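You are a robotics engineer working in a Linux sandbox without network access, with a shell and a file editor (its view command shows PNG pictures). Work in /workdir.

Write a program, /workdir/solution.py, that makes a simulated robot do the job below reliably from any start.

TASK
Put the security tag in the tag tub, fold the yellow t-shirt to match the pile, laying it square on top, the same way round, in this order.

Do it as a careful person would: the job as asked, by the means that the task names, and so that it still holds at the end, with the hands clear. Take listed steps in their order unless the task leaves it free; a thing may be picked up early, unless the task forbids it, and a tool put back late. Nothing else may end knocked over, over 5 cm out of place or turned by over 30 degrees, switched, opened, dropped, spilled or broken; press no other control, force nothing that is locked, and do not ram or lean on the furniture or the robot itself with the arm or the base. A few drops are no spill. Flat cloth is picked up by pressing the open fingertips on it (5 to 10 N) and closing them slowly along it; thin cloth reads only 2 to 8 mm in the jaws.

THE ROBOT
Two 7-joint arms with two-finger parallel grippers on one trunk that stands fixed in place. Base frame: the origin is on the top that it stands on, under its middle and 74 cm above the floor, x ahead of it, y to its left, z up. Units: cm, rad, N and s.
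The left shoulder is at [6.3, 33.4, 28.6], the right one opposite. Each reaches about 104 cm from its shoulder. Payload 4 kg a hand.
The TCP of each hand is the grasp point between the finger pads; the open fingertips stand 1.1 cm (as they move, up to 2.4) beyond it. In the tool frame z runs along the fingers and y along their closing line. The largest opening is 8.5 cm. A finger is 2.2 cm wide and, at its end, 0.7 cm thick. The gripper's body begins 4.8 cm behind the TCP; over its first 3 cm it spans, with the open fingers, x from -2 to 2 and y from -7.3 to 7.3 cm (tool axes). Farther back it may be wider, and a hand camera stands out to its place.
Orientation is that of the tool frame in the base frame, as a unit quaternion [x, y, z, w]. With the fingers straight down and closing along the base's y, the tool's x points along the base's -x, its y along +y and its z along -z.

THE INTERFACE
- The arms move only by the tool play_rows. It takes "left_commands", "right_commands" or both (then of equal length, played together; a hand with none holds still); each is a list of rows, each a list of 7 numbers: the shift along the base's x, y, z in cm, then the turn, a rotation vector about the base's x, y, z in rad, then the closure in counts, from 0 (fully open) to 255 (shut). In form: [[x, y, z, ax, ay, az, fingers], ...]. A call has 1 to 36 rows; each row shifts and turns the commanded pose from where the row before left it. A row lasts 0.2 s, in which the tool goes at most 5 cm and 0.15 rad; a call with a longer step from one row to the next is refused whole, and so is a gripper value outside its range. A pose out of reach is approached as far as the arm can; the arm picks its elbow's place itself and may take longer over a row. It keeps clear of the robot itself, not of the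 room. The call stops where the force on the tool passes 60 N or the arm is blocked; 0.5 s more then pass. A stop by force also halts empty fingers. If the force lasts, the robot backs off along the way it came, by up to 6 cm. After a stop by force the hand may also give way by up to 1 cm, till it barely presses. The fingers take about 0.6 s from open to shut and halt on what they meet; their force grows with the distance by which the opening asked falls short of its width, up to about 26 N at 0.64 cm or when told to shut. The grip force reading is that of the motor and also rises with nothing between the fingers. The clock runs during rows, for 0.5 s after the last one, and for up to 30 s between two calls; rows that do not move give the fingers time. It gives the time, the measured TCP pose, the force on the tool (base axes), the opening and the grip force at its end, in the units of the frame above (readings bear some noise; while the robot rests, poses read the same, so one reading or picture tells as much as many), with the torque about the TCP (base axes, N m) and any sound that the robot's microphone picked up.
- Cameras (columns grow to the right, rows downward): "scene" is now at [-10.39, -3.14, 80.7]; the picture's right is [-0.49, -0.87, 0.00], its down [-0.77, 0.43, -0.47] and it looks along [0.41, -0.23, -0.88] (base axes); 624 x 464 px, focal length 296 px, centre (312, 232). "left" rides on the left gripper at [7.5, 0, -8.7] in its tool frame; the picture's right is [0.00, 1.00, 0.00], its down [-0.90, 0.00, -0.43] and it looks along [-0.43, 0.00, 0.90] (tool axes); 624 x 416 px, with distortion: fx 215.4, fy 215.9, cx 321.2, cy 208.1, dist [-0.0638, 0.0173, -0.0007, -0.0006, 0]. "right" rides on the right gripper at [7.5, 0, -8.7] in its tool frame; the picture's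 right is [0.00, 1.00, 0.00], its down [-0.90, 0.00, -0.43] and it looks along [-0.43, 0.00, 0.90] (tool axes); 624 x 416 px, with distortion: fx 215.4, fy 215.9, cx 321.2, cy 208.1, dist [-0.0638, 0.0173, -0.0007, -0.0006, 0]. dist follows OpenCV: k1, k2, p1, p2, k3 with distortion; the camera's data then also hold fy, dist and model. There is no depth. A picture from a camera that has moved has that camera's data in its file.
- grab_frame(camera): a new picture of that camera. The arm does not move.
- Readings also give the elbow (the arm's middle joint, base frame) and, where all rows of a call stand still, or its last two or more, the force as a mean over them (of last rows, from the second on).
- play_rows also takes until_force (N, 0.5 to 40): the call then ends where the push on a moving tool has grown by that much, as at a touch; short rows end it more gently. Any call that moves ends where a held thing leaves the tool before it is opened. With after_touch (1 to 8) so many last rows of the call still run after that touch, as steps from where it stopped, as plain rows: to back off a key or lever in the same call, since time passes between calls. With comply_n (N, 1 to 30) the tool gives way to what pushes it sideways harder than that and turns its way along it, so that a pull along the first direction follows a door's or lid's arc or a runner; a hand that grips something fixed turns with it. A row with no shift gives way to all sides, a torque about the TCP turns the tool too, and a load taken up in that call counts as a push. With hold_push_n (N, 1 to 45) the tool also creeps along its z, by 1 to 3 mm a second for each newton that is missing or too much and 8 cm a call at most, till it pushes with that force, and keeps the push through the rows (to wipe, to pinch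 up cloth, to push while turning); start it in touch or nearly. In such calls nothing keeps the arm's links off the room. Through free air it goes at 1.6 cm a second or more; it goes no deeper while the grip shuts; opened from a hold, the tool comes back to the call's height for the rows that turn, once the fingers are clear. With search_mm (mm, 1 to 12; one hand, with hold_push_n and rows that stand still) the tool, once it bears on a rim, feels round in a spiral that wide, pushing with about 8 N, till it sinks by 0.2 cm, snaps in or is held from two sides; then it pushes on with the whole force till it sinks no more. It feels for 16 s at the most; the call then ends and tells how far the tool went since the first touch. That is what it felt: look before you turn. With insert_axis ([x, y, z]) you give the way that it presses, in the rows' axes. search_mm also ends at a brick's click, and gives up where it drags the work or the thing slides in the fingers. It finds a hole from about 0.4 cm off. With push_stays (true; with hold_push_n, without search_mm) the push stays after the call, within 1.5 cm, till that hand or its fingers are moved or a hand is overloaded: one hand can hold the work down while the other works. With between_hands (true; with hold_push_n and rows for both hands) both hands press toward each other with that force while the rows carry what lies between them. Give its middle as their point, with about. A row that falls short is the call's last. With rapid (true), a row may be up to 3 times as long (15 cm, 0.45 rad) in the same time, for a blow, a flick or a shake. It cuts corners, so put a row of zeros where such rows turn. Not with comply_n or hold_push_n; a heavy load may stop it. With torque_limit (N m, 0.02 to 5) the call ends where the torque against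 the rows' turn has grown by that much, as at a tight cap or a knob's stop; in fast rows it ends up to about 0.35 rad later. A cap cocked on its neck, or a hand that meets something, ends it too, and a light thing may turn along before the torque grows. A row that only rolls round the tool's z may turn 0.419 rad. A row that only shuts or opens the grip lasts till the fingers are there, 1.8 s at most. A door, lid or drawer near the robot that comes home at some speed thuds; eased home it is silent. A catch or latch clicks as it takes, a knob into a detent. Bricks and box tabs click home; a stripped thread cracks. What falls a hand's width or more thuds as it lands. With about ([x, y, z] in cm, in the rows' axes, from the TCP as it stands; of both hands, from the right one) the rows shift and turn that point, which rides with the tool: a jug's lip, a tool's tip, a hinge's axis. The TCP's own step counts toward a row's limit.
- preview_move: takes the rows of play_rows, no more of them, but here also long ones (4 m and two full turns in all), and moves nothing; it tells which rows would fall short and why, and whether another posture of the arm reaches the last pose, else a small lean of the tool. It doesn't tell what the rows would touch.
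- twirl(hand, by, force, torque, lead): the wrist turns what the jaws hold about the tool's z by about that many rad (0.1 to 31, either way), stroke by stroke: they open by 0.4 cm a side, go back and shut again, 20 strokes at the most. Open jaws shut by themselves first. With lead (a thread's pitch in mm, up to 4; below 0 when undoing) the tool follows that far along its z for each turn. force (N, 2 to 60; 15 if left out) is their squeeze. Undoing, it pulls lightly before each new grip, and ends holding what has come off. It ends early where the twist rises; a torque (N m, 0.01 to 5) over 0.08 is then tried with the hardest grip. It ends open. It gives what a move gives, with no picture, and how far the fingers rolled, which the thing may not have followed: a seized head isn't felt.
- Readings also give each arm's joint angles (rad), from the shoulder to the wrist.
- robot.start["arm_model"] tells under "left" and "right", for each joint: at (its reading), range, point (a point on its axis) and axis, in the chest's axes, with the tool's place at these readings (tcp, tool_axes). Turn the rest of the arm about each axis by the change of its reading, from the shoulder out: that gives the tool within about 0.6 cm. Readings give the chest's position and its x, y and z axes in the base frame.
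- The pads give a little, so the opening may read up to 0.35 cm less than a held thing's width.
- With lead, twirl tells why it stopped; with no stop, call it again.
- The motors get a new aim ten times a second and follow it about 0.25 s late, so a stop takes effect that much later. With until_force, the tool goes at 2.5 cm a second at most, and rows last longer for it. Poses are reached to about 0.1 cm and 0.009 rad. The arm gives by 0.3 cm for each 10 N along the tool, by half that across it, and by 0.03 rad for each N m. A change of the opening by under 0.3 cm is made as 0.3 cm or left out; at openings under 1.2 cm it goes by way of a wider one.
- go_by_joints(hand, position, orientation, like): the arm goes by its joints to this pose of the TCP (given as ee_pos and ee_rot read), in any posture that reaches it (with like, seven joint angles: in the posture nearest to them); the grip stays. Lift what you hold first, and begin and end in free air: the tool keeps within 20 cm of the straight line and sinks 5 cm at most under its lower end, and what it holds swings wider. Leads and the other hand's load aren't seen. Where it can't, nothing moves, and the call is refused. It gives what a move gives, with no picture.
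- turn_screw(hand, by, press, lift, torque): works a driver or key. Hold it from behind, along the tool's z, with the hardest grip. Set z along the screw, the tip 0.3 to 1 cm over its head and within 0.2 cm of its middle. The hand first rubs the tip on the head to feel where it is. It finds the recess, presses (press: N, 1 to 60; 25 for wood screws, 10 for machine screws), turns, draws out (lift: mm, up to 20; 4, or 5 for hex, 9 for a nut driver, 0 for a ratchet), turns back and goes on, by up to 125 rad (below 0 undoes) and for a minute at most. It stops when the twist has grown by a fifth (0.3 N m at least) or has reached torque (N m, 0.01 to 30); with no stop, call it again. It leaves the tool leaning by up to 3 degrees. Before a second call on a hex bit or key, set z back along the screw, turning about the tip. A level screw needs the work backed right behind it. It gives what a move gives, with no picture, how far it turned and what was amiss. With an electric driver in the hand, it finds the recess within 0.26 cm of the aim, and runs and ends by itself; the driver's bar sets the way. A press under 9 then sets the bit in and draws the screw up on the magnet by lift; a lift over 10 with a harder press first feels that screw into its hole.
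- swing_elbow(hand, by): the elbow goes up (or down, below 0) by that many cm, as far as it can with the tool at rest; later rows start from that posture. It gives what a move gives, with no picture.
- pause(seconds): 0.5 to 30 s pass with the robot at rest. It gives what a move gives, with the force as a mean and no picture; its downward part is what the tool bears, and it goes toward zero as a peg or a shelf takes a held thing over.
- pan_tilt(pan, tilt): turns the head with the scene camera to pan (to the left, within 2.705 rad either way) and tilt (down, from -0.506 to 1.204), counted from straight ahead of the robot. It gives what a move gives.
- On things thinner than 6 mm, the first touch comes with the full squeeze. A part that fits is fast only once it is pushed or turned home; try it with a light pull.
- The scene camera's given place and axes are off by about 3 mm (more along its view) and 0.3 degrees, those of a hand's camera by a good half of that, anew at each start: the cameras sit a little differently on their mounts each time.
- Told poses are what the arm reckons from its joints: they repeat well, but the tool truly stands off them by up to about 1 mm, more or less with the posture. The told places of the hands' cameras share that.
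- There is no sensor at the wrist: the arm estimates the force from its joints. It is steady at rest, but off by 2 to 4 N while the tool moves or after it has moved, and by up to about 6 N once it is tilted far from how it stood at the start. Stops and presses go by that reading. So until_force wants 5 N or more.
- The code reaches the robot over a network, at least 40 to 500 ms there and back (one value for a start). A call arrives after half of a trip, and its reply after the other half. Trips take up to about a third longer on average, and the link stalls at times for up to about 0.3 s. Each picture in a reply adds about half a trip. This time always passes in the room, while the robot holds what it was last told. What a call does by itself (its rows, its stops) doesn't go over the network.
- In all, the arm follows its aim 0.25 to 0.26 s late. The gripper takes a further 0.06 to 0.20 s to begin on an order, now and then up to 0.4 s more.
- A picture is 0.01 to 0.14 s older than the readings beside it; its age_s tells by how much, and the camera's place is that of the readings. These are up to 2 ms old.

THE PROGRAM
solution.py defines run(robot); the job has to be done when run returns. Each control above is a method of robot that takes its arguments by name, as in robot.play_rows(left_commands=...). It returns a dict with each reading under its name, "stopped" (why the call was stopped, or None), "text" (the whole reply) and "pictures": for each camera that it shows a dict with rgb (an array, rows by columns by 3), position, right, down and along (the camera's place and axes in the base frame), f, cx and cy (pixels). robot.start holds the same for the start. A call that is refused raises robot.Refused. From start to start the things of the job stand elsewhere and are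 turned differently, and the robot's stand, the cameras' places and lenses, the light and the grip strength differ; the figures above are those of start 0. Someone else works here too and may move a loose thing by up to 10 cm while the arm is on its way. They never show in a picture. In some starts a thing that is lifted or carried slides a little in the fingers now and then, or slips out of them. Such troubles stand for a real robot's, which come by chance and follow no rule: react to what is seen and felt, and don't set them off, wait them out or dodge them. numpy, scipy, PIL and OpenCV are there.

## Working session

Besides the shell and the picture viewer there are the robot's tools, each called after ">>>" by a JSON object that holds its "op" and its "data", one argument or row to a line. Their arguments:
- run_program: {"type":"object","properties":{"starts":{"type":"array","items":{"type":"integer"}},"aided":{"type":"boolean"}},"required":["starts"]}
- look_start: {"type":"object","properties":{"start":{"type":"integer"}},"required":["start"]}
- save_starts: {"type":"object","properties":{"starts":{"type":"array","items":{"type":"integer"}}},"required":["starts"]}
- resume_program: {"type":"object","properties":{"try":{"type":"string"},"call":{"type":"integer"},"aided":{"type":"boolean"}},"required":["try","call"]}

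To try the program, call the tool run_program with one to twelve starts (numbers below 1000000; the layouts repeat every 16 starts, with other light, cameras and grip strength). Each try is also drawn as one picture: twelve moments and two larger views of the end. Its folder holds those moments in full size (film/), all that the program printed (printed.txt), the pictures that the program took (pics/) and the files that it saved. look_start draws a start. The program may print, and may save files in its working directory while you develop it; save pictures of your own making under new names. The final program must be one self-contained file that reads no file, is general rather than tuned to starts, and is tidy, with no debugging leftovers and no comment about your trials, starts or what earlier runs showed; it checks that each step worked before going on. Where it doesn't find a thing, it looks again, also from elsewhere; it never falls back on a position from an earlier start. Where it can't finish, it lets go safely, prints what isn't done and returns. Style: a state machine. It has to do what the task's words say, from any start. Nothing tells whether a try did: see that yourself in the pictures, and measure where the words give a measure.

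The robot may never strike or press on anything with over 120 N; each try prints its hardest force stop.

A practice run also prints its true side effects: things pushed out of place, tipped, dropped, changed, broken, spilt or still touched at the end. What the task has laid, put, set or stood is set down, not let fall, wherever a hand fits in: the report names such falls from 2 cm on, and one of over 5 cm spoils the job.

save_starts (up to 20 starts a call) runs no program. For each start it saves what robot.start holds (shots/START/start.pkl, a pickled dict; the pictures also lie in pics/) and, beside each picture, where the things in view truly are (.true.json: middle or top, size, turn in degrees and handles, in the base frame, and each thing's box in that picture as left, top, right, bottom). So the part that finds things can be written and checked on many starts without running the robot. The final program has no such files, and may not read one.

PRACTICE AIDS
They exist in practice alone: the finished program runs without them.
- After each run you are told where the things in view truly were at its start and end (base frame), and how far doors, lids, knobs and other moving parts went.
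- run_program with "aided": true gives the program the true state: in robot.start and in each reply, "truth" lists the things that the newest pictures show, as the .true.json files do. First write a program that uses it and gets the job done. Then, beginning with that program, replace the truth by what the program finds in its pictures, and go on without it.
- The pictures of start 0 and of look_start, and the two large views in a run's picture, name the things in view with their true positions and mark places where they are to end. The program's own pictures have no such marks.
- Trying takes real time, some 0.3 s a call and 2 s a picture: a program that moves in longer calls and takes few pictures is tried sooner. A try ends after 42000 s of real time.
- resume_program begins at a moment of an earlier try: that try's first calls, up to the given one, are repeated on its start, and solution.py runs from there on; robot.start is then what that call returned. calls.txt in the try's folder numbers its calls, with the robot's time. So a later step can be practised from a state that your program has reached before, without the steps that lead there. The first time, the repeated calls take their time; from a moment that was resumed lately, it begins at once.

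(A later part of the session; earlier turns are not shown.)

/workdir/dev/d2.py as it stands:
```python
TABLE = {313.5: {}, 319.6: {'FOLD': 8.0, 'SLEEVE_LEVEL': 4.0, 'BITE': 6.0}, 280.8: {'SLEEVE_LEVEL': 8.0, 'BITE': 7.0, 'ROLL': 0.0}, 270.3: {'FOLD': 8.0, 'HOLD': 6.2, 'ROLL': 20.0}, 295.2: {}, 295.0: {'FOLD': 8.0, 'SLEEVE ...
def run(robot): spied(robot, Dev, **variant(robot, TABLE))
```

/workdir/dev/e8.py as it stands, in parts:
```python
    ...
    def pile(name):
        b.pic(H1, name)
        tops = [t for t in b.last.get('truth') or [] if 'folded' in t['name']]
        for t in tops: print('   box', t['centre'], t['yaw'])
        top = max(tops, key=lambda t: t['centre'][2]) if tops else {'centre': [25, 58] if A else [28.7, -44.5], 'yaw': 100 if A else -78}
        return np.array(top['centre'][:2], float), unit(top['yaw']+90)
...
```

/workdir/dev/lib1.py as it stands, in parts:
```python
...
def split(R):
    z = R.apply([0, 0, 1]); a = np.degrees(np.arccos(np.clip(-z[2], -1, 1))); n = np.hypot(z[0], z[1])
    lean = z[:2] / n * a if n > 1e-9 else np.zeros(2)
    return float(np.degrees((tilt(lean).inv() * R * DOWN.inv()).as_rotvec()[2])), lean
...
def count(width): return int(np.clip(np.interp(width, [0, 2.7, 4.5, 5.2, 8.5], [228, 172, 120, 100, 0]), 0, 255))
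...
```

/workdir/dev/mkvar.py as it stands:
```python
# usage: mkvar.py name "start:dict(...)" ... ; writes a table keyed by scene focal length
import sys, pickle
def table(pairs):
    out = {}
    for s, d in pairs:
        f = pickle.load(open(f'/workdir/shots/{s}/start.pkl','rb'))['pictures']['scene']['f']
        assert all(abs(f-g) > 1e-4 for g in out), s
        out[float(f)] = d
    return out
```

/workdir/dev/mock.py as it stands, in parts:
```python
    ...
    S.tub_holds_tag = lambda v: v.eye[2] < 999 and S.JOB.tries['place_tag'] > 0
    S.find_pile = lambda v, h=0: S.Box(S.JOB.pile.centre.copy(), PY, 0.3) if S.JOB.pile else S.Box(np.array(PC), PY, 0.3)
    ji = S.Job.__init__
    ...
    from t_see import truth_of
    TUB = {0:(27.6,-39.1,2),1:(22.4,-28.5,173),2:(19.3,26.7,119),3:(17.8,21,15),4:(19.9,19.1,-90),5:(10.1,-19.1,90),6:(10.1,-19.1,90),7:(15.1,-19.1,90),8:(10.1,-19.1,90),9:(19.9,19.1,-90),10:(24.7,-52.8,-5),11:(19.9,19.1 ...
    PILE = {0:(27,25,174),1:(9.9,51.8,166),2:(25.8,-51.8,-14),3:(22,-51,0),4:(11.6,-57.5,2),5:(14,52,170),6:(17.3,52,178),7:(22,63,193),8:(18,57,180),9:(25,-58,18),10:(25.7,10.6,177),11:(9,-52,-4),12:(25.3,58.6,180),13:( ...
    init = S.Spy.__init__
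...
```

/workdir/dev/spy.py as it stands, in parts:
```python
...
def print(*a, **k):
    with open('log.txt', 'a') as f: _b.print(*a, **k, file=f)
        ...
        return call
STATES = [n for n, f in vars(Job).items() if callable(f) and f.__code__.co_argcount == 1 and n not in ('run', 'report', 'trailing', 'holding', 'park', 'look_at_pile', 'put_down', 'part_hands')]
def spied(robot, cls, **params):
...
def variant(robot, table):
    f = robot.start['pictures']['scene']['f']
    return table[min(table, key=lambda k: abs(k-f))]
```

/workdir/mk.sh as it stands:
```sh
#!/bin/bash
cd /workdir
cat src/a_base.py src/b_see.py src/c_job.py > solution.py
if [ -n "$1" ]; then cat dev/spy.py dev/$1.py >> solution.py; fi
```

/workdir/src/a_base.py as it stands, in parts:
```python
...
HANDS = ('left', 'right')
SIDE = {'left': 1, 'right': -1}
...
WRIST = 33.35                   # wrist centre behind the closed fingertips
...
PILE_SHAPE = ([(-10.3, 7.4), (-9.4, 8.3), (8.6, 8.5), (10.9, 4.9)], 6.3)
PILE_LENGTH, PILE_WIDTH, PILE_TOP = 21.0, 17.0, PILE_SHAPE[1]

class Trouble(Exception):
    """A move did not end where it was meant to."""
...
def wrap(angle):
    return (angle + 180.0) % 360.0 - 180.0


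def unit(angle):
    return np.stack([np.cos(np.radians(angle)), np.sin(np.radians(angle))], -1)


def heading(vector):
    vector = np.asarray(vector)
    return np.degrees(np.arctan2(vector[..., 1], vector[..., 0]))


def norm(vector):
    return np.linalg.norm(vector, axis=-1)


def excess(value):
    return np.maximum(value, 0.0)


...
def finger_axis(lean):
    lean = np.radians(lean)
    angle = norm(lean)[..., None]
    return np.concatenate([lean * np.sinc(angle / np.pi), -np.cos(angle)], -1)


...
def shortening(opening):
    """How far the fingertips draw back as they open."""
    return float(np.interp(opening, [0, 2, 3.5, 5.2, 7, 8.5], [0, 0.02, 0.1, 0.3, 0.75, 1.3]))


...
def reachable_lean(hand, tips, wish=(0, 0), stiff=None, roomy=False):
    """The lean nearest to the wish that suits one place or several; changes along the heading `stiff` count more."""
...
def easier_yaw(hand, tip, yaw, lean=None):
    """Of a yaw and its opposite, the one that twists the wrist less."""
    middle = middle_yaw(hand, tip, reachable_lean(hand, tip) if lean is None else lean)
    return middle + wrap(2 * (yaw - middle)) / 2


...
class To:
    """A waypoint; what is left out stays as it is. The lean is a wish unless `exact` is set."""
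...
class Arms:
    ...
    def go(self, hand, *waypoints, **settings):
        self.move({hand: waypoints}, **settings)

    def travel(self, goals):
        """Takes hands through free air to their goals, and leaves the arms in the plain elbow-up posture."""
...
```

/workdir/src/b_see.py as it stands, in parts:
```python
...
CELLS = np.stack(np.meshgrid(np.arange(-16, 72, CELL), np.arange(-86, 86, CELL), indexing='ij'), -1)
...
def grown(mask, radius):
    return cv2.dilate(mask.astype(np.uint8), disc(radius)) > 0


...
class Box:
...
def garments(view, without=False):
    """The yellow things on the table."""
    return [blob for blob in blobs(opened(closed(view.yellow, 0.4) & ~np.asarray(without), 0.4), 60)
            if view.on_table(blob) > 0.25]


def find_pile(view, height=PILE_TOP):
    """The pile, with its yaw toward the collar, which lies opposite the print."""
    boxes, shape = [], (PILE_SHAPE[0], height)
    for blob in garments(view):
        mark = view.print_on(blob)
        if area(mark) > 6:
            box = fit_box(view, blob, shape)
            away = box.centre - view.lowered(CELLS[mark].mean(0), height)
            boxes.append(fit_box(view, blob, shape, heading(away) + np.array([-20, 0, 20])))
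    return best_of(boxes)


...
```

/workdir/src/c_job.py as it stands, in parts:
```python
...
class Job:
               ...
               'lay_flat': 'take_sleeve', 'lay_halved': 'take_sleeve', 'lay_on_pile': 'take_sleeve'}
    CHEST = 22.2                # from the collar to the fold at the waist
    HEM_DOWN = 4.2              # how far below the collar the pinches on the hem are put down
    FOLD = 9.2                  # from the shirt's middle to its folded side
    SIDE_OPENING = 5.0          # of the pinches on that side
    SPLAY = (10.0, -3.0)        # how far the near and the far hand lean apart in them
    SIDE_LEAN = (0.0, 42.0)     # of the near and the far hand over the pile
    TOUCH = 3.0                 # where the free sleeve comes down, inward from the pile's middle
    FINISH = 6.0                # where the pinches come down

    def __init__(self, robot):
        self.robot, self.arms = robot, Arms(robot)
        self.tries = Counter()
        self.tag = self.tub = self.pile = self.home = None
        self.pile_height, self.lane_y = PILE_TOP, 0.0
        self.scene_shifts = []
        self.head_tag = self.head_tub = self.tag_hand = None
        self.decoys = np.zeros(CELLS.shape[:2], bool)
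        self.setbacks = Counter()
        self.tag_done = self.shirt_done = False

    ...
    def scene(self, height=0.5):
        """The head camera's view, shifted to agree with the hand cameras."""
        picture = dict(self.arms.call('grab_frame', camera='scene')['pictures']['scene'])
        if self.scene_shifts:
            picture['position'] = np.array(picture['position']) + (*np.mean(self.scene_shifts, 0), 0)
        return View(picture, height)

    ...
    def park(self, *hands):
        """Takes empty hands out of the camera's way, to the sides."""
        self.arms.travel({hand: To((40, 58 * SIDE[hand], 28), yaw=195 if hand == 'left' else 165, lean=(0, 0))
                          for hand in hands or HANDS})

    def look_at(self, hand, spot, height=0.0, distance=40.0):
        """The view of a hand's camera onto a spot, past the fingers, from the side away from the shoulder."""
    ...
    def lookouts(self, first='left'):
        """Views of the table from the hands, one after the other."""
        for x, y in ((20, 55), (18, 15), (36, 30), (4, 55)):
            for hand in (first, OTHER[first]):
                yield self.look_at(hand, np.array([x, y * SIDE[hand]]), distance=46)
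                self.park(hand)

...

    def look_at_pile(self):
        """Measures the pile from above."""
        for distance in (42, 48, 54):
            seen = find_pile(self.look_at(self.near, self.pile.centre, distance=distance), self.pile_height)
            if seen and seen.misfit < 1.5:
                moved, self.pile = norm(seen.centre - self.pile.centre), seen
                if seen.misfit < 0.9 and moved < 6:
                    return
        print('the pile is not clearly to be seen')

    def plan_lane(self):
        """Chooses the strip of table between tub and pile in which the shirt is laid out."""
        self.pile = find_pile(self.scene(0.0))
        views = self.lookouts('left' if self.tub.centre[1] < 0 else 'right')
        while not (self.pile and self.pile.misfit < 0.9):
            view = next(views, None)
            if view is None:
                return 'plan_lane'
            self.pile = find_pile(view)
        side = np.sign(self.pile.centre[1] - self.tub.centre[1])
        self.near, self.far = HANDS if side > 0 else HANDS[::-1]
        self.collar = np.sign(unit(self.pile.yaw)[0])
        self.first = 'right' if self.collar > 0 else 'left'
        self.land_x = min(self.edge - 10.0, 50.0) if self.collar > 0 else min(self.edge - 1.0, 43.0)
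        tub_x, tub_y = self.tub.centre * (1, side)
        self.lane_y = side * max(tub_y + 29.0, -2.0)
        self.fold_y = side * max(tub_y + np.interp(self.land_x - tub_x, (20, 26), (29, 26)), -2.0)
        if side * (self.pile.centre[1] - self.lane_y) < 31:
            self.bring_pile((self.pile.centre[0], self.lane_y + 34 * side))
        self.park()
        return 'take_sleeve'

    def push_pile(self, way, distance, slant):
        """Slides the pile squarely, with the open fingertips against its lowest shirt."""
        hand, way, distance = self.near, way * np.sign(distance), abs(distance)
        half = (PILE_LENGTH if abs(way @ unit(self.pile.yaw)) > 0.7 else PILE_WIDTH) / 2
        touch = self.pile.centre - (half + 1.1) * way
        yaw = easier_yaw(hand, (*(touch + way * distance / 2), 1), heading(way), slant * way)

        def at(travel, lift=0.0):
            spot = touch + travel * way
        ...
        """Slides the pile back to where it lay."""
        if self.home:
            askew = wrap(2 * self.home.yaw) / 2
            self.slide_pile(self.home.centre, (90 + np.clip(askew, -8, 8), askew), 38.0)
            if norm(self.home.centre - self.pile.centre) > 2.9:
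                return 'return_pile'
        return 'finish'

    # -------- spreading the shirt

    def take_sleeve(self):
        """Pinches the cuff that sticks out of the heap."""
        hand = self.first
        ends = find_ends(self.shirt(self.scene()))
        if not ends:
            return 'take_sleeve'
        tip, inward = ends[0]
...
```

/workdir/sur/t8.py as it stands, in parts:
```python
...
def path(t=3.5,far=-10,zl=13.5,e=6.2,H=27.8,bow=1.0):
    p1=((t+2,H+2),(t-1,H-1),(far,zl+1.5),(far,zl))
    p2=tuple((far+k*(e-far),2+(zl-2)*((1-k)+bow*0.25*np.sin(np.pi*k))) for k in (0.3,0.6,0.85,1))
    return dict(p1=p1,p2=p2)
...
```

```bash
cd /workdir; for s in 0 2 4 7 9 10 11 12 13 15; do echo "--- $s"; awk '/^== /{st=$2} /TEXT|REFUSED|CRASH|GIVEN|going by|not clearly|^[a-z_]*: /{print st": "$0}' runs/016_start$s/log.txt | grep -v "changed by as much" | cut -c1-230; done
```

```text
--- 0
take_side: halved: length 22.2 middle -0.1 tail 1.0
return_pile: the pile is not clearly to be seen
return_pile:       TEXT None left hand out of reach, approached as far as the arm can: row 32 (row 32: the arm would meet the robot's body; short by 2.9 cm and 0.087 rad) | left joints allow a turn about the tool's z of: [1.745, 0
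return_pile: going by the joints, since a hand stopped 3.0 cm short
return_pile: #78 REFUSED go_by_joints it found no way there; nothing moved
return_pile: return_pile: it found no way there; nothing moved
return_pile:       TEXT None left hand out of reach, approached as far as the arm can: row 1 (row 1: the arm would meet the robot's body; short by 1.2 cm and 0.017 rad) | left joints allow a turn about the tool's z of: [2.094, -0.
return_pile:       TEXT None left hand out of reach, approached as far as the arm can: row 4 (row 4: the arm would meet the robot's body; short by 0.5 cm and 0.0 rad) | left joints allow a turn about the tool's z of: [0.698, 0.0] 
return_pile:       TEXT None left hand out of reach, approached as far as the arm can: row 1 (row 1: the arm would meet the robot's body; short by 3.5 cm and 0.087 rad) | left joints allow a turn about the tool's z of: [5.236, -2.
return_pile: going by the joints, since a hand stopped 3.6 cm short
return_pile: #82 REFUSED go_by_joints it found no way there; nothing moved
return_pile: return_pile: it found no way there; nothing moved
return_pile:       TEXT stopped in row 1 (left hand): the arm was blocked (arm near the robot's body); the commanded pose is now the measured one left joints allow a turn about the tool's z of: [1.92, -2.443] | right joints allow 
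return_pile:       TEXT None left hand out of reach, approached as far as the arm can: row 4 (row 4: the arm would meet the robot's body; short by 0.8 cm and 0.0 rad) | left joints allow a turn about the tool's z of: [0.175, 0.0] 
return_pile: return_pile: no success in 2 tries
return_pile:       TEXT None left hand out of reach, approached as far as the arm can: row 1 (row 1: the arm would meet the robot's body; short by 1.7 cm and 0.07 rad) | left joints allow a turn about the tool's z of: [0.175, 0.0]
return_pile:       TEXT None left hand out of reach, approached as far as the arm can: row 4 (row 4: the arm would meet the robot's body; short by 2.5 cm and 0.0 rad) | left joints allow a turn about the tool's z of: [0.175, 0.0] 
--- 2
take_waist:       TEXT None left joints allow a turn about the tool's z of: [3.491, -5.236] | right joints allow a turn about the tool's z of: [5.236, -3.491]
lay_halved:       TEXT None left joints allow a turn about the tool's z of: [2.793, -5.061] | right joints allow a turn about the tool's z of: [5.061, -1.92]
fetch_pile: the pile is not clearly to be seen
take_side: halved: length 22.2 middle 0.1 tail 1.0
return_pile: the pile is not clearly to be seen
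return_pile: the pile is not clearly to be seen
--- 4
fetch_pile: the pile is not clearly to be seen
take_side: halved: length 22.2 middle -0.1 tail 1.0
return_pile: the pile is not clearly to be seen
--- 7
take_side: halved: length 22.2 middle -0.1 tail 1.0
return_pile:       TEXT stopped in row 1 (left hand): the held thing left the tool; the commanded pose is now the measured one left joints allow a turn about the tool's z of: [2.967, -5.934] | stopped in row 1 (left hand): the hel
--- 9
take_side: halved: length 22.2 middle -0.1 tail 1.0
return_pile:       TEXT stopped in row 1 (right hand): the held thing left the tool; the commanded pose is now the measured one right joints allow a turn about the tool's z of: [2.967, -2.967] | stopped in row 1 (right hand): the 
return_pile:       TEXT None right joints allow a turn about the tool's z of: [4.712, -2.967]
return_pile:       TEXT stopped in row 3 (right hand): the force on the tool passed its limit at 60 N (the readings are from after the stop); the commanded pose is now the measured one right joints allow a turn about the tool's z 
return_pile: return_pile: stopped in row 3 (right hand): the force on the tool passed its limit at 60 N (the readings are from after the stop); the commanded pose is now the measured one
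return_pile:       TEXT None right joints allow a turn about the tool's z of: [4.712, -2.967] | stops so far: 1, the hardest at 60 N
return_pile:       TEXT None right joints allow a turn about the tool's z of: [4.712, -3.142] | stops so far: 1, the hardest at 60 N
return_pile: return_pile: no success in 2 tries
--- 10
take_side: halved: length 22.2 middle -0.1 tail 1.0
return_pile: the pile is not clearly to be seen
--- 11
fetch_pile: the pile is not clearly to be seen
take_side: halved: length 22.2 middle 0.1 tail 1.0
return_pile:       TEXT stopped in row 1 (right hand): the held thing left the tool; the commanded pose is now the measured one right joints allow a turn about the tool's z of: [5.411, -3.491] | stopped in row 1 (right hand): the 
return_pile: the pile is not clearly to be seen
return_pile: the pile is not clearly to be seen
--- 12
take_side: halved: length 22.2 middle -0.1 tail 1.0
take_side:       TEXT None left joints allow a turn about the tool's z of: [5.411, -2.793] | right joints allow a turn about the tool's z of: [2.443, -4.712]
lay_on_pile:       TEXT None left joints allow a turn about the tool's z of: [4.189, -2.967] | right joints allow a turn about the tool's z of: [2.618, -4.363]
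return_pile:       TEXT stopped in row 1 (left hand): the held thing left the tool; the commanded pose is now the measured one left joints allow a turn about the tool's z of: [3.142, -5.585] | stopped in row 1 (left hand): the hel
return_pile: the pile is not clearly to be seen
return_pile: the pile is not clearly to be seen
--- 13
take_side: halved: length 22.2 middle -0.1 tail 1.0
return_pile:       TEXT stopped in row 1 (left hand): the held thing left the tool; the commanded pose is now the measured one left joints allow a turn about the tool's z of: [2.967, -5.76] | stopped in row 1 (left hand): the held
return_pile: the pile is not clearly to be seen
return_pile: the pile is not clearly to be seen
return_pile: the pile is not clearly to be seen
return_pile: the pile is not clearly to be seen
--- 15
take_side: halved: length 22.2 middle -0.1 tail 1.0
return_pile:       TEXT stopped in row 1 (left hand): the held thing left the tool; the commanded pose is now the measured one left joints allow a turn about the tool's z of: [2.967, -5.76] | stopped in row 1 (left hand): the held
return_pile:       TEXT stopped in row 1 (left hand): the held thing left the tool; the commanded pose is now the measured one left joints allow a turn about the tool's z of: [3.142, -5.061] | stopped in row 1 (left hand): the hel
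```

```bash
cd /workdir; sed -n '/== fetch_pile/,$p' runs/016_start13/log.txt | grep -v "shirt hem" | sed -e 's/ q\[[^]]*\]//g' -e 's/real=[0-9]* //' | cut -c1-150 | head -70
```

```text
== fetch_pile
#36 t=101.4   l [10.3,64.8,29.3] 235 [-6,-8] F2 w2.83 n11
      pile [6.2, 59.0]149 [6.4, 59.4]150 [5.7, 59.2]148
#37 t=None grab_frame left
#38 t=107.8   l [-8.5,59.6,15.0] 360 [6,0] F2 w5.97 n28
#39 t=109.9   l [-8.3,59.7,0.0] 360 [6,0] F2 w5.97 n4
#40 t=116.3   l [21.5,59.6,0.1] 360 [6,0] F2 w5.97 n29
      pile [34.5, 61.0]157 [34.6, 61.6]158 [34.1, 61.3]158
#41 t=117.1   l [18.0,59.6,0.1] 360 [6,0] F1 w5.97 n1
#42 t=118.7   l [16.9,59.6,15.9] 360 [6,0] F1 w5.97 n4
#43 t=124.0   l [34.0,60.5,30.0] 225 [0,0] F1 w5.97 n23
#44 t=None grab_frame left
#45 t=127.2   l [34.7,74.3,15.1] 270 [0,-6] F2 w5.97 n8
#46 t=128.5   l [34.6,74.0,-0.1] 270 [0,-6] F2 w5.97 n4
      pile [34.5, 60.9]157 [34.5, 61.5]159 [34.1, 61.2]159
#47 t=133.5   l [34.6,48.7,-0.1] 270 [0,-6] F3 w5.97 n18
      pile [37.9, 38.2]180 [36.5, 38.5]181 [35.5, 38.3]182
#48 t=134.2   l [34.5,52.2,-0.1] 270 [0,-6] F1 w5.97 n1
#49 t=135.6   l [34.5,53.1,15.8] 270 [0,-6] F2 w5.97 n4
#50 t=138.6   l [38.4,39.9,29.6] 192 [-5,-1] F1 w5.97 n12
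#51 t=None grab_frame left
#52 t=141.4   l [40.0,57.9,27.8] 195 [0,0] F2 w5.97 n6
== take_side
#53 t=None grab_frame scene
halved: length 22.2 middle -0.1 tail 1.0
#54 t=146.1   l [21.3,-2.8,14.8] 180 [10,0] F2 w5.05 n19
#55 t=150.3   r [37.7,-2.8,15.1] 180 [-3,0] F2 w5.0 n14
#56 t=154.2   l [21.3,-2.8,0.2] 180 [10,0] F5 w0.0 n13 r [37.6,-2.8,0.3] 180 [-3,0] F2 w0.0 n13
== lay_on_pile
#57 t=159.2   l [31.0,32.7,38.0] 181 [0,0] F2 w0.0 n22 r [47.6,33.0,38.3] 181 [4,50] F2 w0.0 n22
#58 t=162.7   l [30.7,48.2,19.8] 181 [0,0] F1 w0.0 n13 r [47.3,48.5,20.2] 181 [4,50] F2 w0.0 n13
#59 t=166.2   l [31.1,32.3,8.3] 181 [0,0] F2 w0.0 n11 r [47.7,32.5,8.7] 181 [4,50] F1 w0.0 n11
#60 t=168.3   l [30.4,32.2,17.4] 181 [0,0] F1 w2.83 n7 r [48.0,28.5,15.8] 181 [4,50] F1 w2.89 n7
#61 t=169.3   l [28.4,32.3,24.4] 181 [0,0] F1 w2.83 n2 r [49.0,28.5,22.8] 181 [4,50] F1 w2.89 n2
#62 t=174.5   r [39.8,-58.2,28.1] 165 [0,0] F2 w2.89 n23
#63 t=177.6   l [40.0,58.1,27.7] 195 [0,0] F2 w2.83 n12
== inspect
#64 t=179.6   l [39.8,38.7,30.9] 190 [-5,-1] F2 w2.83 n7
#65 t=None grab_frame left
== return_pile
#66 t=183.6   l [36.5,25.8,15.5] 82 [6,38] F1 w5.97 n16
#67 t=184.9   l [36.5,26.1,0.4] 82 [5,38] F2 w5.97 n4
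#68 t=188.3   l [39.3,45.4,0.9] 82 [6,38] F13 w6.13 n14
      pile [42.4, 54.1]166 [41.1, 55.4]167 [40.1, 55.2]168
#69 t=189.1   l [38.8,42.1,0.6] 82 [6,38] F2 w5.97 n1
      TEXT stopped in row 1 (left hand): the held thing left the tool; the commanded pose is now the measured one left joints allow a turn about the t
      pile [40.6, 57.4]192
#70 t=190.7   l [38.5,41.0,16.0] 82 [5,37] F1 w5.97 n4
#71 t=195.3   l [41.6,55.5,30.1] 212 [0,0] F1 w5.97 n20
#72 t=None grab_frame left
#73 t=196.4   l [42.6,56.1,36.0] 212 [0,0] F2 w5.97 n2
#74 t=None grab_frame left
#75 t=197.6   l [43.7,56.8,41.8] 212 [0,0] F1 w5.97 n2
#76 t=None grab_frame left
the pile is not clearly to be seen
#77 t=201.4   l [53.2,47.4,15.7] 150 [-33,19] F2 w5.97 n15
#78 t=202.8   l [53.0,47.5,0.8] 150 [-33,19] F2 w5.97 n4
#79 t=210.4   l [22.5,65.2,0.8] 150 [-33,19] F1 w5.97 n35
#80 t=211.2   l [25.5,63.4,0.8] 150 [-33,19] F2 w5.97 n1
#81 t=212.5   l [26.4,63.0,16.0] 150 [-33,19] F1 w5.97 n4
#82 t=216.1   l [13.4,71.8,30.0] 235 [0,0] F1 w5.97 n15
#83 t=None grab_frame left
#84 t=217.2   l [14.2,72.9,36.0] 235 [0,0] F1 w5.97 n2
#85 t=None grab_frame left
#86 t=218.4   l [14.9,73.9,41.8] 235 [0,0] F2 w5.97 n2
#87 t=None grab_frame left
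the pile is not clearly to be seen
== return_pile
#88 t=222.8   l [15.0,83.6,15.9] 262 [-2,-33] F2 w5.97 n14
#89 t=224.4   l [14.5,83.1,0.9] 262 [-6,-34] F2 w5.97 n5
```

```bash
cd /workdir; cat > pushes.py <<'EOF'
import sys, re, glob
for d in sorted(glob.glob(f'runs/{sys.argv[1]}_start*'), key=lambda s:int(s.split('start')[1])):
    try: L=open(d+'/log.txt').read().split('\n')
    except FileNotFoundError: continue
    print('---',d[5:]); st=''; first=True; prev=None
    for i,l in enumerate(L):
        if l.startswith('== '): st=l[3:]
        if l.startswith('      pile') and first and l.count('[')==3: print('  home',l[11:]); first=False
        m=re.match(r'#\d+ t=\S+ real=\d+ +([lr] \[[^]]*\] \d+ \[[^]]*\] F\d+) w(\S+) q\S+ n(\d+)',l)
        if m and st in('plan_lane','fetch_pile','return_pile'):
            z=float(m[1].split(']')[0].split(',')[2])
            if z<3 and int(m[3])>5 and prev:
                nxt=next((x[11:] for x in L[i+1:i+12] if x.startswith('      pile') and x.count('[')==3),'')
                print(' ',st[:5],prev.split(' F')[0],'->',m[1],'|',nxt)
            prev=m[1]
EOF
python pushes.py 016 | cut -c1-170
```

```text
--- 016_start0
  home [26.8, 25.7]174 [26.6, 26.8]175 [26.0, 26.5]172
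  plan_ l [25.6,12.3,0.3] 90 [0,6] -> l [25.6,22.4,0.6] 90 [-4,6] F1 | [24.5, 32.4]178 [24.1, 33.1]179 [23.9, 32.8]177
  retur l [26.5,44.8,0.9] 265 [-3,-38] -> l [25.6,35.0,1.0] 265 [-3,-38] F3 | [23.4, 25.0]176 [23.1, 25.9]177 [23.1, 26.1]176
--- 016_start1
  home [9.9, 51.8]165 [9.8, 53.1]166 [9.2, 52.4]163
--- 016_start2
  home [25.8, -51.8]-14 [25.9, -53.1]-13 [26.5, -52.5]-16
  fetch r [11.5,-52.0,0.8] 180 [6,12] -> r [21.6,-52.1,0.7] 180 [6,8] F2 | [34.0, -50.0]-3 [34.3, -50.9]-2 [34.4, -50.6]-4
  fetch r [34.3,-63.0,0.1] 90 [0,6] -> r [34.4,-41.6,0.1] 90 [0,6] F1 | [33.4, -31.1]1 [33.9, -31.4]2 [34.0, -31.4]1
  retur r [36.0,-19.6,1.1] 262 [-5,-38] -> r [32.6,-43.6,0.9] 262 [-5,-37] F6 | [27.0, -52.9]-22 [27.0, -53.5]-21 [27.0, -53.3]-22
  retur r [45.4,-56.4,0.4] 166 [-21,5] -> r [37.2,-54.4,0.8] 166 [-36,9] F2 | [25.6, -53.0]-20 [25.5, -53.7]-19 [25.6, -53.5]-20
--- 016_start4
  home [11.6, -57.5]2 [12.2, -58.0]3 [12.6, -57.5]1
  fetch r [-2.9,-58.1,0.1] 360 [6,0] -> r [17.5,-58.1,0.1] 360 [6,0] F2 | [29.8, -58.1]-1 [30.3, -58.7]0 [30.3, -58.2]-1
  fetch r [29.9,-71.3,0.0] 90 [0,6] -> r [29.9,-49.5,0.1] 90 [0,6] F2 | [29.6, -39.0]0 [30.2, -39.4]2 [30.3, -39.2]2
  retur r [29.2,-27.6,0.8] 274 [3,-38] -> r [30.2,-47.7,1.3] 274 [-4,-38] F7 | [30.4, -56.7]2 [31.0, -56.9]3 [30.9, -55.5]5
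  retur r [45.5,-56.7,0.2] 184 [-13,-1] -> r [22.9,-58.0,0.9] 184 [-38,-2] F3 | [11.5, -57.7]1 [12.0, -58.0]3 [12.0, -56.5]5
--- 016_start5
  home [12.6, 51.4]170 [12.4, 52.8]171 [11.8, 52.3]169
--- 016_start7
  home [22.3, 63.5]193 [21.7, 63.7]194 [21.3, 62.8]192
  fetch l [8.1,63.6,0.0] 180 [6,0] -> l [21.5,63.7,0.1] 180 [6,0] F1 | [34.3, 61.7]184 [33.7, 61.9]185 [33.3, 61.4]183
  fetch l [34.8,74.6,-0.0] 270 [0,-6] -> l [34.8,48.9,0.0] 270 [0,-6] F2 | [33.7, 38.5]179 [33.2, 38.9]181 [33.0, 38.7]181
  retur l [36.1,26.2,0.7] 98 [-5,38] -> l [32.1,55.4,1.2] 98 [-5,38] F14 | [29.1, 64.0]185 [28.6, 63.9]187 [28.7, 62.6]189
  retur l [44.0,68.7,1.1] 195 [-38,-4] -> l [34.0,65.8,1.0] 195 [-36,-10] F7 | [23.1, 61.2]191 [22.5, 61.1]193 [23.6, 60.5]194
--- 016_start9
  home [24.3, -60.9]18 [24.9, -61.5]19 [25.2, -60.5]17
  fetch r [9.5,-61.8,0.1] 180 [6,0] -> r [17.5,-61.8,0.0] 180 [6,0] F3 | [30.5, -62.2]11 [31.0, -62.2]12 [30.9, -61.4]11
  fetch r [30.3,-75.6,0.1] 90 [0,6] -> r [30.3,-49.6,0.1] 90 [0,6] F3 | [32.1, -39.4]-1 [32.6, -39.5]1 [32.4, -39.3]1
  retur r [30.8,-27.3,0.8] 278 [5,-38] -> r [34.1,-50.7,1.4] 278 [2,-38] F12 | [35.9, -59.7]4 [36.4, -59.5]6 [35.8, -58.0]7
  retur r [50.6,-56.2,8.7] 199 [1,-1] -> l [30.1,-0.3,2.1] 195 [0,0] F2 | [24.7, -65.2]13 [25.4, -64.8]15 [24.7, -63.4]15
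  retur r [50.1,-56.4,0.4] 198 [-2,-1] -> r [35.9,-61.0,0.6] 198 [-30,-10] F4 | [24.7, -65.2]13 [25.4, -64.8]15 [24.7, -63.4]15
  retur r [27.0,-69.3,41.7] 125 [0,1] -> l [30.1,-0.1,2.0] 195 [0,0] F1 | [24.7, -65.2]13 [25.4, -64.8]15 [24.7, -63.4]15
--- 016_start10
  home [25.7, 10.6]177 [25.3, 11.4]179 [24.8, 11.0]176
  plan_ l [26.1,-2.2,0.2] 90 [0,6] -> l [26.1,22.4,0.4] 90 [-4,6] F2 | [25.4, 32.5]177 [25.1, 33.3]179 [24.6, 33.0]177
  retur l [26.9,42.1,0.8] 268 [-1,-38] -> l [26.1,19.8,1.4] 268 [-10,-38] F5 | [24.8, 9.6]177 [24.4, 10.4]178 [24.0, 10.7]177
--- 016_start11
  home [8.2, -49.8]-4 [8.5, -50.8]-3 [9.1, -50.4]-6
  fetch r [-6.0,-50.4,0.5] 0 [6,6] -> r [16.4,-50.3,1.0] 0 [6,14] F2 | [28.9, -47.4]9 [29.5, -47.5]10 [28.5, -47.0]8
  fetch r [29.2,-60.6,0.1] 90 [0,6] -> r [29.2,-49.0,0.2] 90 [0,6] F2 | [30.1, -38.4]1 [30.8, -38.8]2 [29.6, -38.7]1
  retur r [29.9,-27.2,0.7] 267 [-2,-38] -> r [29.0,-42.4,1.2] 267 [-1,-38] F13 | [28.5, -51.3]-6 [28.8, -52.3]-5 [28.0, -51.3]-5
  retur r [44.5,-53.2,0.1] 177 [-13,1] -> r [19.9,-51.8,0.9] 177 [-38,2] F5 | [8.5, -50.4]-5 [8.8, -51.3]-4 [8.9, -50.4]-4
--- 016_start12
  home [25.3, 58.6]191 [24.7, 58.7]192 [24.2, 58.0]190
  fetch l [11.0,59.6,-0.0] 180 [6,0] -> l [21.5,59.6,-0.1] 180 [6,0] F3 | [34.2, 57.6]186 [33.6, 57.7]187 [33.3, 57.2]185
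  fetch l [34.6,71.1,-0.1] 270 [0,-6] -> l [34.6,49.5,-0.0] 270 [0,-6] F1 | [33.4, 39.0]180 [32.8, 39.5]181 [32.6, 39.2]181
  retur l [35.9,27.0,0.7] 98 [-6,38] -> l [32.6,51.0,1.2] 98 [-5,38] F17 | [29.4, 59.6]193 [28.8, 59.7]194 [28.8, 58.3]193
--- 016_start13
  home [6.2, 59.0]149 [6.4, 59.4]150 [5.7, 59.2]148
  fetch l [-8.3,59.7,0.0] 360 [6,0] -> l [21.5,59.6,0.1] 360 [6,0] F2 | [34.5, 61.0]157 [34.6, 61.6]158 [34.1, 61.3]158
  fetch l [34.6,74.0,-0.1] 270 [0,-6] -> l [34.6,48.7,-0.1] 270 [0,-6] F3 | [37.9, 38.2]180 [36.5, 38.5]181 [35.5, 38.3]182
  retur l [36.5,26.1,0.4] 82 [5,38] -> l [39.3,45.4,0.9] 82 [6,38] F13 | [42.4, 54.1]166 [41.1, 55.4]167 [40.1, 55.2]168
  retur l [53.0,47.5,0.8] 150 [-33,19] -> l [22.5,65.2,0.8] 150 [-33,19] F1 | 
  retur l [14.5,83.1,0.9] 262 [-6,-34] -> l [12.3,68.0,0.8] 262 [-5,-37] F2 | 
  retur l [23.6,51.6,0.8] 150 [-33,19] -> l [17.0,55.4,0.8] 150 [-33,19] F0 | 
--- 016_start15
  home [12.3, 59.0]160 [12.4, 59.8]161 [11.7, 59.2]158
  fetch l [-1.9,59.6,0.1] 180 [6,0] -> l [21.7,59.7,0.1] 180 [6,0] F4 | [34.3, 61.7]169 [34.1, 63.1]171 [33.8, 62.7]170
  fetch l [34.8,74.8,0.1] 270 [0,-6] -> l [34.8,52.4,0.1] 270 [0,-6] F2 | [35.9, 41.9]179 [35.3, 42.2]181 [35.0, 42.0]181
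  retur l [34.9,29.8,0.7] 82 [5,38] -> l [37.3,46.6,1.0] 82 [5,38] F13 | [39.6, 55.5]169 [39.4, 56.6]171 [39.0, 55.9]173
  retur l [54.4,51.4,0.8] 161 [-36,12] -> l [25.4,61.4,1.1] 161 [-35,13] F9 | [14.7, 65.2]167 [14.6, 66.3]168 [16.9, 64.6]170
  retur l [18.3,78.4,0.7] 262 [-5,-38] -> l [16.9,68.4,0.7] 262 [-5,-37] F3 | [14.7, 58.9]171 [14.5, 59.9]172 [16.8, 59.3]173
  retur l [30.4,55.6,0.6] 161 [-36,12] -> l [24.2,57.7,1.0] 161 [-36,12] F5 | [11.1, 60.7]170 [10.9, 61.7]172 [13.1, 61.0]173
```

```bash
cd /workdir; for s in 1 5; do ls runs/016_start$s | head -5; tail -4 runs/016_start$s/log.txt | cut -c1-200; cat runs/016_start$s/printed.txt 2>/dev/null | tail -3; done; grep -A3 "^#56\|^#57" runs/016_start12/log.txt | cut -c1-260 | head; sed -n '/== take_waist/,/== fetch/p' runs/016_start2/log.txt | grep "^#" | cut -c1-230
```

```text
log.txt
p004_survey.pkl
p007_take_tag.pkl
p011_place_tag.pkl
p015_check_tag.pkl
#30 t=82.8 real=15   l [40.0,58.0,27.8] 195 [0,0] F1 w2.89 q[-0.3,0.3,0.5,1.6,-0.1,1.3,0.5] n17 r [39.9,-58.0,28.0] 165 [0,0] F3 w2.89 q[-0.6,0.3,0.1,1.5,-0.0,1.3,0.4] n17
== take_waist
#31 t=None real=2 grab_frame scene
#32 t=88.4 real=23   l [17.4,14.9,14.9] 90 [0,10] F1 w4.6 q[0.8,0.1,-0.3,2.3,0.1,0.9,0.3] n19 r [17.3,-13.8,15.1] 270 [0,-8] F0 w4.48 q[0.5,0.2,-0.6,2.2,0.2,0.9,0.3] n19
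log.txt
p003_survey.pkl
p005_take_tag.pkl
p009_place_tag.pkl
p013_check_tag.pkl
#28 t=76.7 real=17   l [40.0,57.9,27.9] 195 [0,0] F1 w2.89 q[-0.4,0.3,0.3,1.5,-0.1,1.3,0.5] n17 r [40.0,-57.9,27.9] 165 [0,0] F1 w2.83 q[-0.9,0.3,-0.3,1.5,0.1,1.3,0.3] n17
== take_waist
#29 t=None real=2 grab_frame scene
#30 t=82.3 real=19   l [16.8,21.5,14.8] 90 [0,22] F2 w4.59 q[0.8,0.2,-0.4,2.3,0.2,1.1,0.2] n22 r [16.8,-7.2,14.9] 270 [0,0] F2 w4.51 q[0.3,0.3,-1.0,2.2,0.3,0.8,0.0] n22
#56 t=141.6 real=247   l [23.8,-2.1,1.3] 180 [10,-1] F29 w0.53 q[1.4,0.6,0.2,2.1,0.2,0.3,-1.4] n13 ERR1.3 r [40.0,-1.6,0.3] 180 [-3,0] F3 w0.15 q[0.7,0.8,0.0,1.8,-0.1,0.7,-0.6] n13
      TEXT None left joints allow a turn about the tool's z of: [5.411, -2.793] | right joints allow a turn about the tool's z of: [2.443, -4.712]
      shirt hem [[16.5, -5.9, 0.2], [24.6, -8.0, 0.2]] slv [[36.0, -8.3, 1.9], [25.8, 3.5, 0.8]] neck [24.6, 2.1, 1.9] top 6.2 open 0.18
== lay_on_pile
#57 t=146.7 real=217   l [27.1,33.8,38.1] 182 [-4,0] F1 w0.4 q[1.1,-0.3,0.7,1.7,0.2,1.7,-0.4] n22 ERR1.3 r [43.5,34.2,38.4] 181 [2,48] F1 w0.15 q[0.8,0.6,-0.2,1.0,-0.5,0.8,-0.7] n22
      TEXT None left joints allow a turn about the tool's z of: [4.189, -2.967] | right joints allow a turn about the tool's z of: [2.618, -4.363]
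      shirt hem [[19.8, 30.2, 29.8], [26.1, 27.7, 23.3]] slv [[37.9, 30.8, 32.4], [27.2, 42.1, 19.1]] neck [27.5, 39.0, 25.6] top 40.8 open 0.16
#58 t=149.9 real=126   l [26.6,49.3,19.9] 182 [-4,0] F2 w0.4 q[1.2,-0.5,1.4,2.1,0.5,1.2,-0.1] n13 r [43.2,49.6,20.2] 181 [2,48] F2 w0.15 q[1.0,1.1,-0.2,0.7,-0.4,0.7,-0.7] n13
#34 t=None real=3 grab_frame scene
#35 t=102.9 real=16   l [27.8,14.7,15.1] 90 [0,0] F1 w4.55 q[0.6,0.1,-0.1,2.2,0.0,0.8,0.8] n19 r [27.8,-13.8,15.1] 270 [0,0] F3 w4.52 q[1.2,0.2,0.6,2.2,-0.1,0.8,1.0] n19
#36 t=106.3 real=490   l [27.8,14.8,0.2] 90 [0,0] F1 w0.0 q[0.7,0.6,-0.1,2.4,0.1,0.2,0.8] n13 r [27.8,-13.7,1.0] 270 [0,0] F28 w0.76 q[0.9,0.5,0.3,2.4,-0.5,0.3,1.4] n13 ERR0.9
#37 t=109.8 real=320   l [50.0,14.8,25.6] 90 [0,0] F2 w0.0 q[0.3,0.4,-0.1,1.4,0.0,1.3,1.2] n14 r [50.0,-13.9,25.6] 270 [0,0] F1 w0.56 q[0.8,0.5,0.6,1.4,-0.3,1.3,1.4] n14 ERR0.9
#38 t=113.8 real=206   l [27.5,14.8,1.9] 90 [6,1] F3 w0.0 q[0.9,0.5,0.1,2.4,0.2,0.2,0.5] n17 r [27.5,-13.9,1.9] 270 [6,0] F2 w0.56 q[1.0,0.5,0.3,2.5,-0.5,0.1,1.3] n17
#39 t=116.0 real=86   l [27.0,14.6,11.1] 90 [6,2] F3 w2.92 q[0.9,0.2,0.0,2.3,0.2,0.6,0.6] n7 r [27.0,-13.9,11.0] 270 [6,0] F2 w2.84 q[1.5,0.2,0.8,2.4,-0.2,0.5,1.0] n7
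#40 t=120.6 real=14   l [40.0,58.0,28.1] 195 [0,0] F1 w2.92 q[-0.1,0.3,0.7,1.6,-0.2,1.3,0.6] n20 r [40.0,-57.9,28.0] 165 [0,0] F2 w2.84 q[0.2,0.5,1.3,1.6,-0.5,1.4,0.9] n20
```

```bash
cd /workdir; grep -n "PILE_LENGTH\|PILE_WIDTH" src/*.py | cut -c1-120; python - <<'EOF'
p='src/a_base.py'; s=open(p).read()
s=s.replace("PILE_LENGTH, PILE_WIDTH, PILE_TOP = 21.0, 17.0, PILE_SHAPE[1]","PILE_LENGTH, PILE_WIDTH, PILE_TOP = 22.9, 18.9, PILE_SHAPE[1]")
open(p,'w').write(s)
p='src/b_see.py'; s=open(p).read()
s=s.replace("def find_pile(view, height=PILE_TOP):","def find_pile(view, height=PILE_TOP, without=False):")
s=s.replace("    for blob in garments(view):\n        mark","    for blob in garments(view, without):\n        mark")
open(p,'w').write(s)
p='src/c_job.py'; s=open(p).read()
a=s.index("    def look_at_pile(self):"); b=s.index("    # -------- spreading the shirt")
s=s[:a]+'''    def look_at_pile(self):
        """Measures the pile from above."""
        for distance in (42, 48, 54):
            view = self.look_at(self.near, self.pile.centre, distance=distance)
            seen = find_pile(view, self.pile_height, self.beside_pile)
            if seen and seen.misfit < 1.5:
                moved, self.pile = norm(seen.centre - self.pile.centre), seen
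                if seen.misfit < 0.9 and moved < 6:
                    self.home = self.home or Box(seen.centre.copy(), seen.yaw, seen.misfit)
                    return
        raise Trouble('the pile is not clearly to be seen')

    def plan_lane(self):
        """Chooses the strip of table between tub and pile in which the shirt is laid out."""
        self.pile = find_pile(self.scene(0.0))
        views = self.lookouts('left' if self.tub.centre[1] < 0 else 'right')
        while not (self.pile and self.pile.misfit < 0.9):
            view = next(views, None)
            if view is None:
                return 'plan_lane'
            self.pile = find_pile(view)
        side = np.sign(self.pile.centre[1] - self.tub.centre[1])
        self.near, self.far = HANDS if side > 0 else HANDS[::-1]
        self.collar = np.sign(unit(self.pile.yaw)[0])
        self.first = 'right' if self.collar > 0 else 'left'
        self.land_x = min(self.edge - 10.0, 50.0) if self.collar > 0 else min(self.edge - 1.0, 43.0)
        tub_x, tub_y = self.tub.centre * (1, side)
        self.lane_y = side * max(tub_y + 29.0, -2.0)
        self.fold_y = side * max(tub_y + np.interp(self.land_x - tub_x, (20, 26), (29, 26)), -2.0)
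        if side * (self.pile.centre[1] - self.lane_y) < 31:
            self.look_at_pile()
            self.push_pile(self.pile_axes()[1], side * (self.pile.centre[1] - self.lane_y) - 34)
        self.park()
        return 'take_sleeve'

    def pile_axes(self):
        """The ways along the pile as it lay at first, forward and toward the shirt. Pushes along them don't turn it."""
        askew = wrap(2 * self.home.yaw) / 2
        return unit(askew), unit(askew - 90 * SIDE[self.near])

    def push_pile(self, way, distance):
        """Slides the pile with the flat sides of the open fingers, if the hand has room, and looks at it again."""
        hand, way, distance = self.near, way * np.sign(distance), abs(distance)
        if distance < 2.0:
            return
        half = (PILE_LENGTH if abs(way @ unit(self.pile.yaw)) > 0.7 else PILE_WIDTH) / 2
        touch = self.pile.centre - (half + 1.1) * way
        yaw = easier_yaw(hand, (*(touch + way * distance / 2), 1), heading(way), self.SLANT * way)
        if touch[0] + 16.5 > self.wall and unit(yaw)[0] < -0.5:
            yaw += 180

        def at(travel, lift=0.0):
            spot = touch + travel * way
            room = np.degrees(np.arcsin(np.clip((self.wall - 6.5 - spot[0]) / WRIST, 0, 1))) if way[0] < -0.5 else 90
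            lean = reachable_lean(hand, (*spot, 1), min(self.SLANT, room) * way, stiff=heading(way))
            axis = finger_axis(lean)
            lowest = 3.7 * abs(axis[:2] @ unit(yaw + 90)) + 1.1 * abs(axis[:2] @ way)
            return To(np.array([*spot, lowest + lift + 0.35]) + shortening(6.0) * axis, yaw=yaw, lean=lean,
                      opening=6.0, exact=True)

        push = [at(travel) for travel in np.linspace(-1.5, distance, int(distance // 3) + 2)]
        if max(norm(point.lean) for point in (at(-3.0), *push)) > 32:
            return
        self.arms.travel({hand: at(-3.0, 15)})
        self.arms.go(hand, at(-3.0, 6), at(-2.8))
        self.arms.go(hand, *push, step=1.5)
        self.pile.centre = self.pile.centre + distance * way
        with suppress(Trouble):
            self.arms.go(hand, at(distance - 2.5))
        self.arms.go(hand, at(distance - 3.0, 8), To(z=16))
        self.look_at_pile()

    def fetch_pile(self):
        """Slides the pile next to the shirt, where both hands reach it."""
        shirt = self.shirt(self.scene())
        self.beside_pile = grown(shirt, 1.3)
        self.look_at_pile()
        forward, inward = self.pile_axes()
        goal = np.array([min(self.edge - 11.0, self.wall - 30.5, 31.0), self.fold_y + 32.0 * SIDE[self.near]])
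        if abs(self.pile.centre[1]) > 46:
            self.push_pile(forward, excess((goal - self.pile.centre) @ forward))
        offsets = CELLS[shirt] - self.pile.centre
        gap = (offsets @ inward)[np.abs(offsets @ forward) < PILE_LENGTH / 2 + 1].min(initial=99) - PILE_WIDTH / 2
        self.push_pile(inward, excess(min(gap - 1.5, (goal[1] - self.pile.centre[1]) / inward[1])))
        self.beside_pile = False
        self.park(self.near)
        return 'take_side'

    def return_pile(self):
        """Slides the pile back to where it lay."""
        if self.home:
            self.look_at_pile()
            for way in self.pile_axes()[::-1]:
                self.push_pile(way, (self.home.centre - self.pile.centre) @ way)
            if norm(self.home.centre - self.pile.centre) > 3.0:
                return 'return_pile'
        return 'finish'

'''+s[b:]
s=s.replace("    FINISH = 6.0                # where the pinches come down\n","    FINISH = 6.0                # where the pinches come down\n    SLANT = 11.0                # of a hand that pushes the pile\n")
s=s.replace("self.pile_height, self.lane_y = PILE_TOP, 0.0","self.pile_height, self.beside_pile, self.lane_y = PILE_TOP, False, 0.0")
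open(p,'w').write(s)
p='dev/spy.py'; s=open(p).read()
s=s.replace("'put_down', 'part_hands')","'put_down', 'part_hands', 'pile_axes')")
open(p,'w').write(s)
p='dev/mock.py'; s=open(p).read()
s=s.replace("lambda v, h=0: S.Box","lambda v, h=0, w=0: S.Box")
a=s.index("    PILE = {"); b=s.index("\n",a)
s=s[:a]+"    PILE = {0:(26.8,25.7,174),1:(9.9,51.8,165),2:(25.8,-51.8,-14),3:(22,-51,0),4:(11.6,-57.5,2),5:(12.6,51.4,170),6:(17.3,52,178),7:(22.3,63.5,193),8:(18,57,180),9:(24.3,-60.9,18),10:(25.7,10.6,177),11:(8.2,-49.8,-4),12:(25.3,58.6,191),13:(6.2,59,149),14:(28.7,-44.5,0),15:(12.3,59,160)}"+s[b:]
s=s.replace("11:(19.9,19.1,-90)}","11:(19.9,19.1,-90),12:(22.8,-21.4,9),13:(10.1,-19.1,90),15:(28,-18.5,12)}")
open(p,'w').write(s)
EOF
./mk.sh d1; cd dev; python mock.py 0 1 2 3 4 5 7 9 10 11 12 13 14 15 2>&1 | grep -E "=====|CRASH|Error|File|lay_on.*(STRAIN|LEAN|YAW|-[0-9.]* \|)|return_pile|fetch|plan_lane" | sed -e 's/ q\[[^]]*\]*//g' -e 's/F0 w[0-9.]*//g' -e 's/real=0 //' -e 's/survey.*fetch_pile//' | grep -v "NOTE [a-z_]* LEAN [a-z]* 50 |" | cut -c1-150; for k in 1 2 7 9 12 13 15; do grep -A3 "== lay_on" /tmp/mock/log$k.txt | grep "^#" | head -1 | sed -e 's/ q\[[^]]*\]*//g' -e 's/F0 w[0-9.]*//g' -e 's/real=0 //'; done
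```

```text
src/a_base.py:38:PILE_LENGTH, PILE_WIDTH, PILE_TOP = 21.0, 17.0, PILE_SHAPE[1]
src/c_job.py:277:        half = (PILE_LENGTH if abs(way @ unit(self.pile.yaw)) > 0.7 else PILE_WIDTH) / 2
===== 0 t 141  take_side lay_on_pile inspect return_pile finish
===== 1 t 182  take_side lay_on_pile inspect return_pile finish
===== 2 t 148  take_side lay_on_pile inspect return_pile finish
===== 3 t 172  take_side lay_on_pile inspect return_pile finish
===== 4 t 185  take_side lay_on_pile inspect return_pile finish
===== 5 t 176  take_side lay_on_pile inspect return_pile finish
===== 7 t 165  take_side lay_on_pile inspect return_pile finish
   NOTE lay_on_pile CLEARANCE 1.2 LEAN right 50 | #57 t=120.9   l [24.9,32.7,38.3] 193 [-8,0]  n23 r [41.1,36.4,38.3] 193 [-6,50] 
===== 9 t 174  take_side lay_on_pile inspect return_pile finish
   NOTE return_pile YAW right -130 YAW right -140 | #77 t=162.1   r [48.9,-52.9,15.0] 18 [-5,-2]  n20
   NOTE return_pile YAW right -140 | #78 t=163.4   r [48.8,-53.0,-0.0] 18 [-5,-2]  n4
   NOTE return_pile YAW right -130 YAW right -140 | #79 t=165.9   r [36.1,-57.1,0.1] 18 [-10,-3]  n10
   NOTE return_pile YAW right -130 | #80 t=166.6   r [38.5,-56.3,0.1] 18 [-10,-3]  n1
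   NOTE return_pile YAW right -130 | #81 t=167.9   r [39.0,-56.1,16.0] 18 [-10,-3]  n4
===== 10 t 148  take_side lay_on_pile inspect return_pile finish
===== 11 t 178  take_side lay_on_pile inspect return_pile finish
===== 12 t 141  take_side lay_on_pile inspect return_pile finish
===== 13 t 177  take_side lay_on_pile inspect return_pile finish
===== 14 t 141  take_side lay_on_pile inspect return_pile finish
===== 15 t 170  take_side lay_on_pile inspect return_pile finish
#61 t=129.7   l [20.0,29.1,38.3] 165 [-16,2]  n23 r [36.1,24.8,38.3] 165 [11,41]  n23
#48 t=113.6   l [39.3,-27.7,38.3] 166 [-10,-41]  n23 r [23.2,-23.7,38.3] 166 [-6,-2]  n23
#57 t=120.9   l [24.9,32.7,38.3] 193 [-8,0]  n23 r [41.1,36.4,38.3] 193 [-6,50]  n23
#59 t=126.2   l [34.3,-34.3,38.3] 198 [13,-40]  n23 r [18.5,-39.5,38.3] 198 [-16,8]  n23
#49 t=106.7   l [22.9,32.8,38.3] 191 [-12,0]  n23 r [39.2,36.0,38.3] 191 [-6,48]  n23
#57 t=128.5   l [20.7,40.1,38.3] 149 [-12,-6]  n23 r [34.9,31.6,38.3] 149 [22,36]  n23
#57 t=123.3   l [20.0,40.4,38.3] 160 [-12,-8]  n23 r [35.6,34.7,38.3] 160 [14,39]  n23
```

```bash
cd /workdir; cat > var.py <<'EOF'
import sys; sys.path.insert(0,'/workdir/dev')
from mkvar import table
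def write(pairs, cls='Dev'):
    open('/workdir/dev/d2.py','w').write(f"TABLE = {table(pairs)!r}\ndef run(robot): spied(robot, {cls}, **variant(robot, TABLE))\n")
EOF
python -c "
from var import write
O={'SIDE_OPENING':6.5}
write([(0,{}),(1,O),(5,{}),(7,O),(13,{}),(15,{}),(12,{}),(2,{}),(4,O),(9,{}),(11,O),(14,{})])"; ./mk.sh d2; python -c "import solution"
```

```text
(no output)
```

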